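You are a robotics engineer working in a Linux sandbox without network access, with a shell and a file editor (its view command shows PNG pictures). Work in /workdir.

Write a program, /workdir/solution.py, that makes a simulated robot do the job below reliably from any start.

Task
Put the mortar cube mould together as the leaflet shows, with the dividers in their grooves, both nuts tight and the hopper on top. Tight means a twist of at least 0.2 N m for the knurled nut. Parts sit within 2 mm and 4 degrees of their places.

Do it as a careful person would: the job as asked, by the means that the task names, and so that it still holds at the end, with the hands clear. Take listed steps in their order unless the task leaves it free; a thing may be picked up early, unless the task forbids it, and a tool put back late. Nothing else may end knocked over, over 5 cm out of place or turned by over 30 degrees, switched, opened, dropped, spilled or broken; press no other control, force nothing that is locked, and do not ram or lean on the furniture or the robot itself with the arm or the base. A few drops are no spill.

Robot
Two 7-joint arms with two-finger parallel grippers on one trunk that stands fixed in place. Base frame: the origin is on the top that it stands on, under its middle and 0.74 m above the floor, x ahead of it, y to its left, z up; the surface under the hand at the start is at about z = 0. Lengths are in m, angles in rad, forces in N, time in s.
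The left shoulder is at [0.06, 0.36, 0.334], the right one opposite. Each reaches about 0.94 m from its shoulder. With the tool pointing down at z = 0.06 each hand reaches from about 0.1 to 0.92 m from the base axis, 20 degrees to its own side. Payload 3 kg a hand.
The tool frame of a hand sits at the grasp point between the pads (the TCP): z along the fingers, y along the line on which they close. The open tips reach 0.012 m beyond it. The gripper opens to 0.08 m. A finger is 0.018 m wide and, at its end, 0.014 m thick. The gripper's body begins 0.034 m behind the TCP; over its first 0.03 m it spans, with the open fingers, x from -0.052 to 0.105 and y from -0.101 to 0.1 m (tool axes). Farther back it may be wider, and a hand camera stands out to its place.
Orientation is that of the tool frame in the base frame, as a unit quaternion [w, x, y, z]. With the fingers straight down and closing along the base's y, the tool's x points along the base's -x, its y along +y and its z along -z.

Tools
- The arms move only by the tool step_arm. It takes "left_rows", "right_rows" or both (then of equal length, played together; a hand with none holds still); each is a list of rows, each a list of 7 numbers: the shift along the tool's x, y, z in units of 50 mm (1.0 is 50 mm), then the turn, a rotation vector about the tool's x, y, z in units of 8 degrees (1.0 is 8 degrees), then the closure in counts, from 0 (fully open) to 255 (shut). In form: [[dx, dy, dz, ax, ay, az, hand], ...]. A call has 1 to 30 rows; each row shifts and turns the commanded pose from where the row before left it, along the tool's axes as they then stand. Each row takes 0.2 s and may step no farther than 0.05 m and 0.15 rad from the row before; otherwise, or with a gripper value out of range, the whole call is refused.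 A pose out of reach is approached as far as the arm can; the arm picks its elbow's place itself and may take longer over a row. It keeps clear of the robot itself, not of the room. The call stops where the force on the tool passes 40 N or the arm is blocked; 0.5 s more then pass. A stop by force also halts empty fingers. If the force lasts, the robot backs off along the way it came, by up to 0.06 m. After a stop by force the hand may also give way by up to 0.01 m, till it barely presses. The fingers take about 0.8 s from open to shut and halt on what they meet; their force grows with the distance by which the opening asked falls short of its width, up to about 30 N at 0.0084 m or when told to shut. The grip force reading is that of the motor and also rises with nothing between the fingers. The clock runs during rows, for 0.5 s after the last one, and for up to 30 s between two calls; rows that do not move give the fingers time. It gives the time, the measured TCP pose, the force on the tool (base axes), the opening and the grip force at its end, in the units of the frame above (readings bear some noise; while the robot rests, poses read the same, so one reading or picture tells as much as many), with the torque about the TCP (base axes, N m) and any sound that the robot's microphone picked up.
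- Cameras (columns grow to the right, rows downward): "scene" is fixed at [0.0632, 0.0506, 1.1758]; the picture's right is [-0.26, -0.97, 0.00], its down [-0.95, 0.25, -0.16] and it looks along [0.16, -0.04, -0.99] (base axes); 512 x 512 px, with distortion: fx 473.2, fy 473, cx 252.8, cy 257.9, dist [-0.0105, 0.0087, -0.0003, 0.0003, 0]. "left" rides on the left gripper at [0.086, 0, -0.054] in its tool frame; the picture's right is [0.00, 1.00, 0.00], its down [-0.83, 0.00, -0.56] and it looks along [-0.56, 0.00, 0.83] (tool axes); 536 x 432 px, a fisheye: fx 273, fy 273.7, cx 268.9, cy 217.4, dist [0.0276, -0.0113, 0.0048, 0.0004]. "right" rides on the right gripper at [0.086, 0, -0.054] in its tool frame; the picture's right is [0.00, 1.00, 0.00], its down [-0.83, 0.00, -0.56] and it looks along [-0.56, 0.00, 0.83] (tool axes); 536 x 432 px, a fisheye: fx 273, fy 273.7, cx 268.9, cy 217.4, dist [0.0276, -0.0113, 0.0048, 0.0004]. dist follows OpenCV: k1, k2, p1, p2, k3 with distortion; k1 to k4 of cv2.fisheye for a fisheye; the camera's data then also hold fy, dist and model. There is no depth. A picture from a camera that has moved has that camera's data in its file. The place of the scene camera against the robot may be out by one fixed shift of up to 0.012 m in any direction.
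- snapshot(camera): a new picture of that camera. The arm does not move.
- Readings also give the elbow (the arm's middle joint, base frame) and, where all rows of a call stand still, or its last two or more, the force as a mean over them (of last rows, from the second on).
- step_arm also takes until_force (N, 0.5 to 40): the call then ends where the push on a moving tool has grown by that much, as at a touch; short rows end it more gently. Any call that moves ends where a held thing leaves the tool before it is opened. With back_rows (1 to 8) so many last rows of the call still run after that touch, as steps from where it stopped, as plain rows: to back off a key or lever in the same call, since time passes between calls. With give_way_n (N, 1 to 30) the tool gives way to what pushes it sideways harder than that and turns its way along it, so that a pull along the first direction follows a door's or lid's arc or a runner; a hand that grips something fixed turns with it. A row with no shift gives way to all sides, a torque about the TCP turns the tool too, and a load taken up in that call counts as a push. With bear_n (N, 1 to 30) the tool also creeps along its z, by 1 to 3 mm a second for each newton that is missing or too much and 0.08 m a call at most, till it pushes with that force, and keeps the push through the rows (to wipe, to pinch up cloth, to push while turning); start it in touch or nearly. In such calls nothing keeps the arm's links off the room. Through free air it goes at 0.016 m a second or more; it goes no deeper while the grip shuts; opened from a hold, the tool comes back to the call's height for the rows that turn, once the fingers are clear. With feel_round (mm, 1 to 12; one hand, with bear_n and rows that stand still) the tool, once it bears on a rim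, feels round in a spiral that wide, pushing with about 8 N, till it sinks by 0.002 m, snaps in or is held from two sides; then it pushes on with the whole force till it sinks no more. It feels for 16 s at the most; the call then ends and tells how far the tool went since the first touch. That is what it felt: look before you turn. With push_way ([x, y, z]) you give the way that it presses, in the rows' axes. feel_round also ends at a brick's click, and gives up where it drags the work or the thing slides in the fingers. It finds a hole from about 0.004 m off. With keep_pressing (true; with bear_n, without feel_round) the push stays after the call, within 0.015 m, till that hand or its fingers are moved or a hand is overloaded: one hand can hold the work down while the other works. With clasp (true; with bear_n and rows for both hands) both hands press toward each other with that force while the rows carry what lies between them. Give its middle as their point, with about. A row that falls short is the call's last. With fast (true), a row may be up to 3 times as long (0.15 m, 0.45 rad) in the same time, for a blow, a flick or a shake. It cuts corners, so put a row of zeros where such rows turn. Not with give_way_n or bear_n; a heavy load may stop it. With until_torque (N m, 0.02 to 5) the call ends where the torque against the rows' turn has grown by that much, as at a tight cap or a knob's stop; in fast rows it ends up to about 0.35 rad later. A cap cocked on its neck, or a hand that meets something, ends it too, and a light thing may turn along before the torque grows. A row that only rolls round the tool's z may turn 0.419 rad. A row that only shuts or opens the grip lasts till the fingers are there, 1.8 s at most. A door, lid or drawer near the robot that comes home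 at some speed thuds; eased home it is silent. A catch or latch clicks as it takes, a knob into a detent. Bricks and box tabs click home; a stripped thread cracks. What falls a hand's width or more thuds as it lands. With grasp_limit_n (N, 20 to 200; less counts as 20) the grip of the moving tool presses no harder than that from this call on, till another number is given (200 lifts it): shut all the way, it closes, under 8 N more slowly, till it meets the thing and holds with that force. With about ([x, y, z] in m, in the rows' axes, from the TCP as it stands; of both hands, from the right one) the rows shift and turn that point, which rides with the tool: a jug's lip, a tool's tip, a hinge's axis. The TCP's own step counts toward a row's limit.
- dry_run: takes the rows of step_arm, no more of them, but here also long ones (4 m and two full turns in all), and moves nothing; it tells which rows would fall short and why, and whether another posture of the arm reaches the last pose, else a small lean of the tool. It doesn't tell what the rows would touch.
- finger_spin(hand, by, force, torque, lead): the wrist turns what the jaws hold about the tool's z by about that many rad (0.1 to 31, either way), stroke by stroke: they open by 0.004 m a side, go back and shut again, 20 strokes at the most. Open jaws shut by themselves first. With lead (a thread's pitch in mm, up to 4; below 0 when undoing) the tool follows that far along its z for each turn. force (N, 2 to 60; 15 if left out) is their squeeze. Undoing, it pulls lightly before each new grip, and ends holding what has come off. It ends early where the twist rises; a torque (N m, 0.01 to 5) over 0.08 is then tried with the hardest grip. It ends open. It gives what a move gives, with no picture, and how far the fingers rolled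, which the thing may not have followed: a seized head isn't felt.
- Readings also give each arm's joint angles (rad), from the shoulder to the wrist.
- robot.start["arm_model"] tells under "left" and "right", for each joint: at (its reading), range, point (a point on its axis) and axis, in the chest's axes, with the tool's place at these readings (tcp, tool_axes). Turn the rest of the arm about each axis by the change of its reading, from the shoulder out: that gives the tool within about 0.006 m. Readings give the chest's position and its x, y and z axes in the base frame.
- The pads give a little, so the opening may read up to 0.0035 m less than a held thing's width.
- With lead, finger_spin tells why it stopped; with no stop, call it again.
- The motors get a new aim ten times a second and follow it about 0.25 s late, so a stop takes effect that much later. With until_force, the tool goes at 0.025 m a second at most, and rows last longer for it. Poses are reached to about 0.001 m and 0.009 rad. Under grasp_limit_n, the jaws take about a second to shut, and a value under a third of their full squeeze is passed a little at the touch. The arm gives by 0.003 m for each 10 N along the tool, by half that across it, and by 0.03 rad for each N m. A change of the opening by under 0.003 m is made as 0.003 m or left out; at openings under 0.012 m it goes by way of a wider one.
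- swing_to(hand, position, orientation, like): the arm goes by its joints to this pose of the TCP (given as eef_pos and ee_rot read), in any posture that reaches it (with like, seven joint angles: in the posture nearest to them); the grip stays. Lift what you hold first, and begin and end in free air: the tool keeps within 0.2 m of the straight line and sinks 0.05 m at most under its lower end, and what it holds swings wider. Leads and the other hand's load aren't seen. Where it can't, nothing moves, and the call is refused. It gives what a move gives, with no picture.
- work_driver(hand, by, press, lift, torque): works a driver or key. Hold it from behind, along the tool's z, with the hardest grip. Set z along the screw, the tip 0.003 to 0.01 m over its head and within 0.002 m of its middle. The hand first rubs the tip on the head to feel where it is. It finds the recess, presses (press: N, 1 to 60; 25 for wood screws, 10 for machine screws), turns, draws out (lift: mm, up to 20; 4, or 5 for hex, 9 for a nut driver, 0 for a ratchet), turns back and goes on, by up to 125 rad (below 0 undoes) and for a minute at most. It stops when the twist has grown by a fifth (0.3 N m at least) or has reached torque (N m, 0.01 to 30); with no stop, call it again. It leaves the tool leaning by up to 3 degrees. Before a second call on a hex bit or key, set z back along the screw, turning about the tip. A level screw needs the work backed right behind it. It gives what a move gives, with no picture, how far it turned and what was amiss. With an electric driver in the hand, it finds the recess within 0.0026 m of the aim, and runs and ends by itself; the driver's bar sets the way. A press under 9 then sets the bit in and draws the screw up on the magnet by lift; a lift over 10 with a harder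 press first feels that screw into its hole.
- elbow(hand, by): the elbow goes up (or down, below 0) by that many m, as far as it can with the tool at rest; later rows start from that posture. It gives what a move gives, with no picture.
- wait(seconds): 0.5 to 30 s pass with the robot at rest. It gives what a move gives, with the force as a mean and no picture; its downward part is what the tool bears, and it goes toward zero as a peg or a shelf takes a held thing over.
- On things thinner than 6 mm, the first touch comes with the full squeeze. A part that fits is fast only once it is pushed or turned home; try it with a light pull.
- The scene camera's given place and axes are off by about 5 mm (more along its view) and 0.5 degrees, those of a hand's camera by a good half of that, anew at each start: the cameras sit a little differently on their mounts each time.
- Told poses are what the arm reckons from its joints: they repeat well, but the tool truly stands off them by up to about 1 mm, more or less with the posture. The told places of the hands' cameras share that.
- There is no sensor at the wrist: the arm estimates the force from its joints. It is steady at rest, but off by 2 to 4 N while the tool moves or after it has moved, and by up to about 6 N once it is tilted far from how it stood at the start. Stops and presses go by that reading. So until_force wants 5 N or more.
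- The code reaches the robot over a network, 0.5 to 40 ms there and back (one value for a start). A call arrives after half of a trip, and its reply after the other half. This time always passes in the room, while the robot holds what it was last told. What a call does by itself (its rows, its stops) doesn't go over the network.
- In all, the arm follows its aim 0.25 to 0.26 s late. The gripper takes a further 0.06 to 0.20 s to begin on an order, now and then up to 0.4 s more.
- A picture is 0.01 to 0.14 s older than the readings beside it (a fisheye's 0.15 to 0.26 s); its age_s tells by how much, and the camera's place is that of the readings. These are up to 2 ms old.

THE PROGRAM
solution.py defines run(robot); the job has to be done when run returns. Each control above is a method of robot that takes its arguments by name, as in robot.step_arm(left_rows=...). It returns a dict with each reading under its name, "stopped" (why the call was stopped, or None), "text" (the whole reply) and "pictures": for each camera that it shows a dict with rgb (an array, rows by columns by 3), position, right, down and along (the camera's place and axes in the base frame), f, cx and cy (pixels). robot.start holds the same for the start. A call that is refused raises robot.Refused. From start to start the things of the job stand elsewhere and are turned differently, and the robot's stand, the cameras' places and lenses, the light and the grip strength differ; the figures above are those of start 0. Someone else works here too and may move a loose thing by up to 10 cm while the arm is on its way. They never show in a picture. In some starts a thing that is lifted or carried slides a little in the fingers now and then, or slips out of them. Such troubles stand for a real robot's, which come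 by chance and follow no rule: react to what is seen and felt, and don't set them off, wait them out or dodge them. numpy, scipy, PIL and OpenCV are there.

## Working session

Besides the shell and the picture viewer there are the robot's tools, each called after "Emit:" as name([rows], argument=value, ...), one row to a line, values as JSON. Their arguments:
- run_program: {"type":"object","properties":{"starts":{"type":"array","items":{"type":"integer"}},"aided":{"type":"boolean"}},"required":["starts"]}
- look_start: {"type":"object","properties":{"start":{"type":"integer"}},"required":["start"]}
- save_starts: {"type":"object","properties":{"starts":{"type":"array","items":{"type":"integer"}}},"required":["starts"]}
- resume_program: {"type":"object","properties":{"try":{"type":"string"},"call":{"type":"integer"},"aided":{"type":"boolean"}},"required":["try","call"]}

Start 0 reads:
t: 0.0
left_eef_pos: [0.6205, 0.2718, 0.3233]
left_ee_rot: [0.001, 0.0, 1.0, 0.0]
left_wrist_force: [0.0, 0.0, 0.0]
left_torque: [0.0, 0.0, 0.0]
left_gripper_width: 0.0801
left_gripper_force: 0.1
left_joint angles: [0.091, 0.066, 0.066, 2.009, -0.005, 1.065, 0.159]
left_elbow: [0.1618, 0.3449, 0.6443]
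right_eef_pos: [0.4886, -0.1858, 0.2621]
right_ee_rot: [0.0, 0.0, 1.0, 0.0]
right_wrist_force: [0.0, 0.0, 0.0]
right_torque: [0.0, 0.0, 0.0]
right_gripper_width: 0.0801
right_gripper_force: 0.1
right_joint angles: [0.302, -0.161, 0.084, 2.447, 0.017, 0.855, 0.374]
right_elbow: [0.0871, -0.3439, 0.6591]
chest position: [0.0001, 0.0, 0.334]
chest axes: [[1.0, 0.0, 0.0], [0.0, 1.0, 0.0], [0.0, 0.0, 1.0]]
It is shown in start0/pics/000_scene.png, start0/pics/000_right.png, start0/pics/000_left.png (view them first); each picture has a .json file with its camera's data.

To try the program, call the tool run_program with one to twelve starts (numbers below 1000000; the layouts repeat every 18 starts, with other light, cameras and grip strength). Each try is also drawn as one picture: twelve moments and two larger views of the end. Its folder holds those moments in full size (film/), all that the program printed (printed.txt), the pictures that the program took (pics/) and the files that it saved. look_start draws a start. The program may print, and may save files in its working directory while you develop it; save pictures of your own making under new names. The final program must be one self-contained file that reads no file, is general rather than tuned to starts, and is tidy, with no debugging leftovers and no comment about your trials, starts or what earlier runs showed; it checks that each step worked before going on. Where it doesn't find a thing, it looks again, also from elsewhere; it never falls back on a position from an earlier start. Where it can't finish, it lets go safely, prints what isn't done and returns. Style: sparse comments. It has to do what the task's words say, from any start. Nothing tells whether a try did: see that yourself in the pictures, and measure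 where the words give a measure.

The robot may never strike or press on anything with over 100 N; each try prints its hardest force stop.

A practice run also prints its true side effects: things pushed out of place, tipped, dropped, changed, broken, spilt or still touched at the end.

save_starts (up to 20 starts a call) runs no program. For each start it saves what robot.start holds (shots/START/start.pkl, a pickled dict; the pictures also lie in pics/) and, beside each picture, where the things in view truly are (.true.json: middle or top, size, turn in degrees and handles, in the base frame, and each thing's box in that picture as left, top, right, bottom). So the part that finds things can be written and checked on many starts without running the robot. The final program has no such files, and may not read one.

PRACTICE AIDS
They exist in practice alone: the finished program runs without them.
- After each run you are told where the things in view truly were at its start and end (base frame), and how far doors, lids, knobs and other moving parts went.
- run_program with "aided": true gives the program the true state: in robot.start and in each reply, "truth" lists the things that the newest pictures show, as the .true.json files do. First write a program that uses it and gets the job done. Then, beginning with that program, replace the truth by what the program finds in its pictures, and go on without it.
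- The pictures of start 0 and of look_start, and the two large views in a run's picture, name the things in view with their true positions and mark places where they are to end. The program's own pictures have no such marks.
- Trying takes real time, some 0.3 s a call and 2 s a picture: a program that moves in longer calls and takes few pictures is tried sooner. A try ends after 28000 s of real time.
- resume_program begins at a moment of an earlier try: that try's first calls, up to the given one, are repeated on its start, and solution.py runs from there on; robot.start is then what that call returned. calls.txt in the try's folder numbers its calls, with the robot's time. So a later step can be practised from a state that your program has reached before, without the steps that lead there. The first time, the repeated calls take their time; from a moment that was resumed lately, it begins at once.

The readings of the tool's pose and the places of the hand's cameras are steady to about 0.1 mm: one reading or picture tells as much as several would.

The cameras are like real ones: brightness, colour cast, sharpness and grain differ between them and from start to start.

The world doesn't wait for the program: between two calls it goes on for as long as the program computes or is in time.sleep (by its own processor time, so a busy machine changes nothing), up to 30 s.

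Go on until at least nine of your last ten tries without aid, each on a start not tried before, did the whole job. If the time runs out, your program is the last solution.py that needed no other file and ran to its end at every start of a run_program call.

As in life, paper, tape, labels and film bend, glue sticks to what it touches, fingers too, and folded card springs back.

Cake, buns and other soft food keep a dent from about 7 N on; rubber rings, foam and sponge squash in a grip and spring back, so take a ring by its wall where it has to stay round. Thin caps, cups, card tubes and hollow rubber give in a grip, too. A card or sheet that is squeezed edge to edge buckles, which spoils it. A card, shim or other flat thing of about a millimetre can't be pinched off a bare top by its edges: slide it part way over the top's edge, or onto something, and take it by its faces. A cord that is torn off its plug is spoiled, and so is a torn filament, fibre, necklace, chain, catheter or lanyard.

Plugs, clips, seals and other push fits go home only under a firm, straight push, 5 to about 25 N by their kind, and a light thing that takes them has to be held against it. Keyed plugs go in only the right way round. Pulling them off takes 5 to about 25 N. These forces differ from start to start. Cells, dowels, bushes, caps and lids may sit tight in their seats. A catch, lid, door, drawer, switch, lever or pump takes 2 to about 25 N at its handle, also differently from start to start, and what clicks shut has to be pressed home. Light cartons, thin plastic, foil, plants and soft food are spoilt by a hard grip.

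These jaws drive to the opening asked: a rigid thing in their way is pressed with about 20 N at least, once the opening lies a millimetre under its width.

```bash
cd /workdir; ls -laR . | head -50; cat start0/pics/*.json; nproc; python3 -c "import numpy, scipy, cv2, PIL, sys; print(sys.version, numpy.__version__, scipy.__version__, cv2.__version__)"
```

```text
.:
total 16
drwxr-xr-x  4 agent agent 4096 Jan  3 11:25 .
drwxr-xr-x 22 root  root  4096 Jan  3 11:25 ..
drwxr-xr-x  2 agent agent 4096 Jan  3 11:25 pics
drwxr-xr-x  3 agent agent 4096 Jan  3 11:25 start0

./pics:
total 8
drwxr-xr-x 2 agent agent 4096 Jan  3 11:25 .
drwxr-xr-x 4 agent agent 4096 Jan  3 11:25 ..

./start0:
total 12
drwxr-xr-x 3 agent agent 4096 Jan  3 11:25 .
drwxr-xr-x 4 agent agent 4096 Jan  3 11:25 ..
drwxr-xr-x 2 agent agent 4096 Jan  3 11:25 pics

./start0/pics:
total 1032
drwxr-xr-x 2 agent agent   4096 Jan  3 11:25 .
drwxr-xr-x 3 agent agent   4096 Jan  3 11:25 ..
-rw-r--r-- 1 agent agent    272 Jan  1  1970 000_left.json
-rw-r--r-- 1 agent agent 335618 Jan  1  1970 000_left.png
-rw-r--r-- 1 agent agent    272 Jan  1  1970 000_right.json
-rw-r--r-- 1 agent agent 331487 Jan  1  1970 000_right.png
-rw-r--r-- 1 agent agent    276 Jan  1  1970 000_scene.json
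-rw-r--r-- 1 agent agent 367873 Jan  1  1970 000_scene.png
{"position": [0.5337, 0.2726, 0.3772], "right": [0.0001, 1.0, -0.0015], "down": [0.8263, 0.0008, 0.5632], "along": [0.5632, -0.0013, -0.8263], "f": 273.0, "cx": 268.9, "cy": 217.4, "fy": 273.7, "dist": [0.0276, -0.0113, 0.0048, 0.0004], "model": "fisheye", "age_s": 0.174}{"position": [0.4018, -0.1857, 0.316], "right": [0.0002, 1.0, -0.0009], "down": [0.8268, 0.0003, 0.5625], "along": [0.5625, -0.0008, -0.8268], "f": 273.0, "cx": 268.9, "cy": 217.4, "fy": 273.7, "dist": [0.0276, -0.0113, 0.0048, 0.0004], "model": "fisheye", "age_s": 0.196}{"position": [0.0632, 0.0506, 1.1758], "right": [-0.2552, -0.9669, 0.0], "down": [-0.954, 0.2518, -0.1625], "along": [0.1571, -0.0415, -0.9867], "f": 473.2, "cx": 252.8, "cy": 257.9, "fy": 473.0, "dist": [-0.0105, 0.0087, -0.0003, 0.0003, 0], "model": "radial", "age_s": 0.04}2
3.13.15 (main, Aug  5 2026, 12:25:43) [GCC 15.3.0] 2.3.5 1.16.1 4.12.0
```

View /workdir/start0/pics/000_scene.png

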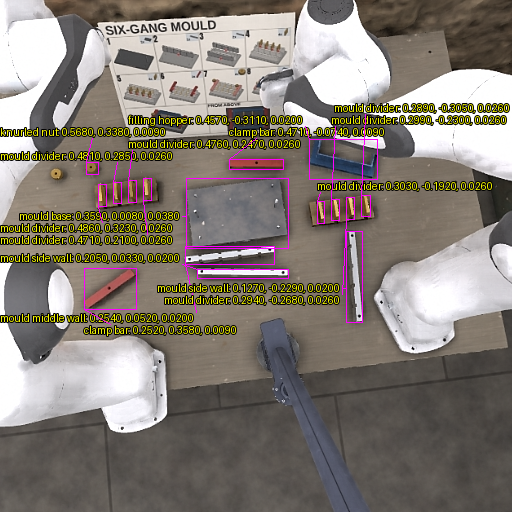

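View /workdir/start0/pics/000_right.png

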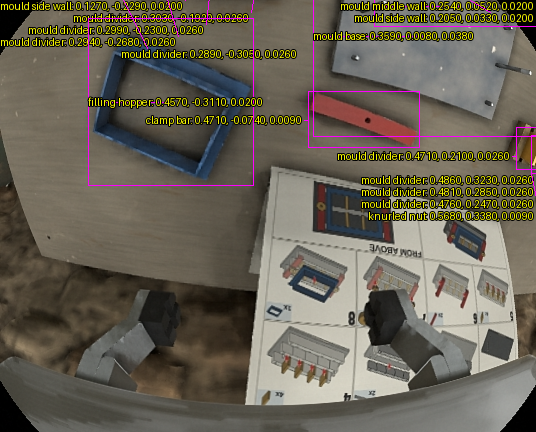

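View /workdir/start0/pics/000_left.png

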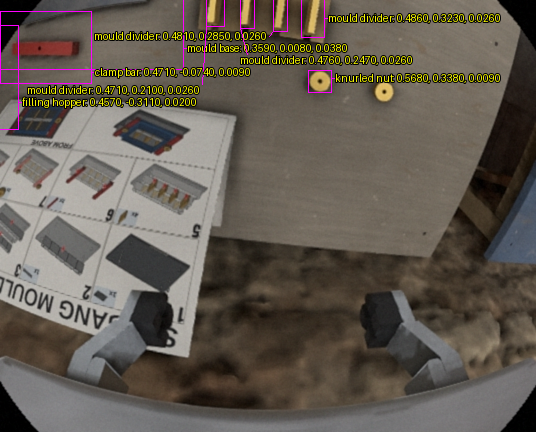

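Emit:
save_starts(starts=[0,1,2,3,4,5,6,7,8,9,10,11,12,13,14,15,16,17])

```text
shots/0: start.pkl, pics/000_scene.true.json, pics/000_right.true.json, pics/000_left.true.json
shots/1: start.pkl, pics/000_scene.true.json, pics/000_right.true.json, pics/000_left.true.json
shots/2: start.pkl, pics/000_scene.true.json, pics/000_right.true.json, pics/000_left.true.json
shots/3: start.pkl, pics/000_scene.true.json, pics/000_right.true.json, pics/000_left.true.json
shots/4: start.pkl, pics/000_scene.true.json, pics/000_right.true.json, pics/000_left.true.json
shots/5: start.pkl, pics/000_scene.true.json, pics/000_right.true.json, pics/000_left.true.json
shots/6: start.pkl, pics/000_scene.true.json, pics/000_right.true.json, pics/000_left.true.json
shots/7: start.pkl, pics/000_scene.true.json, pics/000_right.true.json, pics/000_left.true.json
shots/8: start.pkl, pics/000_scene.true.json, pics/000_right.true.json, pics/000_left.true.json
shots/9: start.pkl, pics/000_scene.true.json, pics/000_right.true.json, pics/000_left.true.json
shots/10: start.pkl, pics/000_scene.true.json, pics/000_right.true.json, pics/000_left.true.json
shots/11: start.pkl, pics/000_scene.true.json, pics/000_right.true.json, pics/000_left.true.json
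shots/12: start.pkl, pics/000_scene.true.json, pics/000_right.true.json, pics/000_left.true.json
shots/13: start.pkl, pics/000_scene.true.json, pics/000_right.true.json, pics/000_left.true.json
shots/14: start.pkl, pics/000_scene.true.json, pics/000_right.true.json, pics/000_left.true.json
shots/15: start.pkl, pics/000_scene.true.json, pics/000_right.true.json, pics/000_left.true.json
shots/16: start.pkl, pics/000_scene.true.json, pics/000_right.true.json, pics/000_left.true.json
shots/17: start.pkl, pics/000_scene.true.json, pics/000_right.true.json, pics/000_left.true.json
```

```bash
cd /workdir; ls -R shots/0; cat shots/0/pics/000_scene.true.json; echo; python3 -c "
import pickle
d=pickle.load(open('shots/0/start.pkl','rb'))
for k,v in d.items():
    if k=='pictures':
        for c,p in v.items(): print(c,{a:(b if a!='rgb' else b.shape) for a,b in p.items()})
    else: print(k,':',v)
"
```

```text
shots/0:
pics
start.pkl

shots/0/pics:
000_left.json
000_left.png
000_left.true.json
000_right.json
000_right.png
000_right.true.json
000_scene.json
000_scene.png
000_scene.true.json
{"time_s": 0.0, "things": [{"name": "mould base", "centre": [0.359, 0.008, 0.038], "size": [0.24, 0.15, 0.076], "yaw": -97.0, "tilt": 0, "foot_top_z": [0.0, 0.076], "box": [186, 178, 288, 248]}, {"name": "mould middle wall", "centre": [0.254, 0.052, 0.02], "size": [0.218, 0.014, 0.04], "yaw": -98.0, "tilt": 0, "foot_top_z": [0.0, 0.04], "box": [185, 246, 274, 264]}, {"name": "mould side wall", "centre": [0.205, 0.033, 0.02], "size": [0.218, 0.014, 0.04], "yaw": -106.0, "tilt": 0, "foot_top_z": [0.0, 0.04], "box": [197, 269, 288, 278]}, {"name": "mould side wall", "centre": [0.127, -0.229, 0.02], "size": [0.218, 0.014, 0.04], "yaw": -12.0, "tilt": 0, "foot_top_z": [0.0, 0.04], "box": [346, 231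, 362, 322]}, {"name": "mould divider", "centre": [0.486, 0.323, 0.026], "size": [0.008, 0.045, 0.04], "yaw": -97.0, "tilt": 0, "foot_top_z": [0.006, 0.046], "box": [98, 184, 106, 206]}, {"name": "mould divider", "centre": [0.481, 0.285, 0.026], "size": [0.008, 0.045, 0.04], "yaw": -97.0, "tilt": 0, "foot_top_z": [0.006, 0.046], "box": [113, 182, 121, 203]}, {"name": "mould divider", "centre": [0.476, 0.247, 0.026], "size": [0.008, 0.045, 0.04], "yaw": -97.0, "tilt": 0, "foot_top_z": [0.006, 0.046], "box": [128, 180, 136, 202]}, {"name": "mould divider", "centre": [0.471, 0.21, 0.026], "size": [0.008, 0.045, 0.04], "yaw": -97.0, "tilt": 0, "foot_top_z": [0.006, 0.046], "box": [143, 178, 151, 200]}, {"name": "clamp bar", "centre": [0.471, -0.074, 0.009], "size": [0.02, 0.137, 0.018], "yaw": 165.0, "tilt": 0, "foot_top_z": [0.0, 0.018], "box": [229, 159, 283, 169]}, {"name": "mould divider", "centre": [0.303, -0.192, 0.026], "size": [0.008, 0.045, 0.04], "yaw": -97.0, "tilt": 0, "foot_top_z": [0.006, 0.046], "box": [317, 201, 324, 223]}, {"name": "mould divider", "centre": [0.299, -0.23, 0.026], "size": [0.008, 0.045, 0.04], "yaw": -97.0, "tilt": 0, "foot_top_z": [0.006, 0.046], "box": [331, 199, 339, 220]}, {"name": "mould divider", "centre": [0.294, -0.268, 0.026], "size": [0.008, 0.045, 0.04], "yaw": -97.0, "tilt": 0, "foot_top_z": [0.006, 0.046], "box": [346, 197, 354, 219]}, {"name": "mould divider", "centre": [0.289, -0.305, 0.026], "size": [0.008, 0.045, 0.04], "yaw": -97.0, "tilt": 0, "foot_top_z": [0.006, 0.046], "box": [361, 195, 370, 216]}, {"name": "clamp bar", "centre": [0.252, 0.358, 0.009], "size": [0.02, 0.137, 0.018], "yaw": 22.0, "tilt": 0, "foot_top_z": [0.0, 0.018], "box": [84, 268, 136, 309]}, {"name": "filling hopper", "centre": [0.457, -0.311, 0.02],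 "size": [0.166, 0.131, 0.039], "yaw": -118.0, "tilt": 0, "foot_top_z": [0.0, 0.039], "box": [309, 139, 377, 179]}, {"name": "knurled nut", "centre": [0.568, 0.338, 0.009], "size": [0.027, 0.027, 0.017], "yaw": -61.0, "tilt": 0, "foot_top_z": [0.0, 0.017], "box": [86, 162, 98, 174]}]}
stopped : None
text : t: 0.0
left_eef_pos: [0.6205, 0.2718, 0.3233]
left_ee_rot: [0.001, 0.0, 1.0, 0.0]
left_wrist_force: [0.0, 0.0, 0.0]
left_torque: [0.0, 0.0, 0.0]
left_gripper_width: 0.0801
left_gripper_force: 0.1
left_joint angles: [0.091, 0.066, 0.066, 2.009, -0.005, 1.065, 0.159]
left_elbow: [0.1618, 0.3449, 0.6443]
right_eef_pos: [0.4886, -0.1858, 0.2621]
right_ee_rot: [0.0, 0.0, 1.0, 0.0]
right_wrist_force: [0.0, 0.0, 0.0]
right_torque: [0.0, 0.0, 0.0]
right_gripper_width: 0.0801
right_gripper_force: 0.1
right_joint angles: [0.302, -0.161, 0.084, 2.447, 0.017, 0.855, 0.374]
right_elbow: [0.0871, -0.3439, 0.6591]
chest position: [0.0001, 0.0, 0.334]
chest axes: [[1.0, 0.0, 0.0], [0.0, 1.0, 0.0], [0.0, 0.0, 1.0]]
t : 0.0
left_eef_pos : [0.6205, 0.2718, 0.3233]
left_ee_rot : [0.001, 0.0, 1.0, 0.0]
left_wrist_force : [0.0, 0.0, 0.0]
left_torque : [0.0, 0.0, 0.0]
left_gripper_width : 0.0801
left_gripper_force : 0.1
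left_joint angles : [0.091, 0.066, 0.066, 2.009, -0.005, 1.065, 0.159]
left_elbow : [0.1618, 0.3449, 0.6443]
right_eef_pos : [0.4886, -0.1858, 0.2621]
right_ee_rot : [0.0, 0.0, 1.0, 0.0]
right_wrist_force : [0.0, 0.0, 0.0]
right_torque : [0.0, 0.0, 0.0]
right_gripper_width : 0.0801
right_gripper_force : 0.1
right_joint angles : [0.302, -0.161, 0.084, 2.447, 0.017, 0.855, 0.374]
right_elbow : [0.0871, -0.3439, 0.6591]
chest position : [0.0001, 0.0, 0.334]
chest axes : [[1.0, 0.0, 0.0], [0.0, 1.0, 0.0], [0.0, 0.0, 1.0]]
scene {'position': array([0.0632, 0.0506, 1.1758]), 'right': array([-0.2552, -0.9669,  0.    ]), 'down': array([-0.954 ,  0.2518, -0.1625]), 'along': array([ 0.1571, -0.0415, -0.9867]), 'f': 473.2, 'cx': 252.8, 'cy': 257.9, 'fy': 473.0, 'dist': array([-0.0105,  0.0087, -0.0003,  0.0003,  0.    ]), 'model': 'radial', 'age_s': 0.04, 'rgb': (512, 512, 3)}
right {'position': array([ 0.4018, -0.1857,  0.316 ]), 'right': array([ 2.e-04,  1.e+00, -9.e-04]), 'down': array([8.268e-01, 3.000e-04, 5.625e-01]), 'along': array([ 5.625e-01, -8.000e-04, -8.268e-01]), 'f': 273.0, 'cx': 268.9, 'cy': 217.4, 'fy': 273.7, 'dist': array([ 0.0276, -0.0113,  0.0048,  0.0004]), 'model': 'fisheye', 'age_s': 0.196, 'rgb': (432, 536, 3)}
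left {'position': array([0.5337, 0.2726, 0.3772]), 'right': array([ 1.0e-04,  1.0e+00, -1.5e-03]), 'down': array([8.263e-01, 8.000e-04, 5.632e-01]), 'along': array([ 0.5632, -0.0013, -0.8263]), 'f': 273.0, 'cx': 268.9, 'cy': 217.4, 'fy': 273.7, 'dist': array([ 0.0276, -0.0113,  0.0048,  0.0004]), 'model': 'fisheye', 'age_s': 0.174, 'rgb': (432, 536, 3)}
arm_model : {'left': {'at': [0.09076, 0.0665, 0.06667, 2.00922, -0.00436, 1.065, 0.1597], 'range': [[-2.86234, 2.86234], [-1.72788, 1.72788], [-2.86234, 2.86234], [0.10472, 3.03687], [-2.86234, 2.86234], [-0.57596, 3.12414], [-3.64774, 2.07694]], 'point': [[0.06, 0.36, 0.0], [0.06, 0.36, 0.0], [0.0809, 0.3581, 0.3153], [0.1622, 0.3452, 0.3099], [0.5335, 0.2858, 0.1964], [0.5335, 0.2858, 0.1964], [0.6205, 0.2718, 0.0895]], 'axis': [[0.0, 0.0, -1.0], [0.0906, 0.9959, 0.0], [-0.0662, 0.006, -0.9978], [0.1566, 0.9877, -0.0044], [-0.8642, 0.1392, 0.4836], [0.1587, 0.9873, -0.0006], [-0.0009, 0.0007, 1.0]], 'slides': [False, False, False, False, False, False, False], 'tcp': [0.6206, 0.2717, -0.0105], 'tool_axes': [[-1.0, -0.0002, -0.0009], [-0.0002, 1.0, -0.0007], [0.0009, -0.0007, -1.0]]}, 'right': {'at': [0.30177, -0.16022, 0.08395, 2.44678, 0.0178, 0.85504, 0.37263], 'range': [[-2.86234, 2.86234], [-1.72788, 1.72788], [-2.86234, 2.86234], [0.10472, 3.03687], [-2.86234, 2.86234], [-0.57596, 3.12414], [-3.64774, 2.07694]], 'point': [[0.06, -0.36, 0.0], [0.06, -0.36, 0.0], [0.0119, -0.375, 0.312], [0.0873, -0.3443, 0.3251], [0.4069, -0.2176, 0.1352], [0.4069, -0.2176, 0.1352], [0.4888, -0.1856, 0.0282]], 'axis': [[0.0, 0.0, 1.0], [-0.2972, 0.9548, 0.0], [-0.1524, -0.0474, 0.9872], [-0.3751, 0.9269, -0.0134], [0.7024, 0.2748, -0.6566], [-0.3643, 0.9313, 0.0], [-0.0005, -0.0002, -1.0]], 'slides': [False, False, False, False, False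, False, False], 'tcp': [0.4888, -0.1856, -0.0718], 'tool_axes': [[-1.0, -0.0003, 0.0005], [-0.0003, 1.0, -0.0002], [-0.0005, -0.0002, -1.0]]}}
```

```bash
cd /workdir; mkdir -p tmp; python3 -c "
import cv2, numpy as np
for g in range(2):
    ims=[cv2.imread(f'shots/{i}/pics/000_scene.png') for i in range(g*9,g*9+9)]
    ims=[cv2.resize(i[:400],None,fx=1.25,fy=1.25,interpolation=cv2.INTER_CUBIC) for i in ims]
    cv2.imwrite(f'tmp/m{g}.png',np.vstack([np.hstack(ims[r*3:r*3+3]) for r in range(3)]))
"
```

```text
(no output)
```

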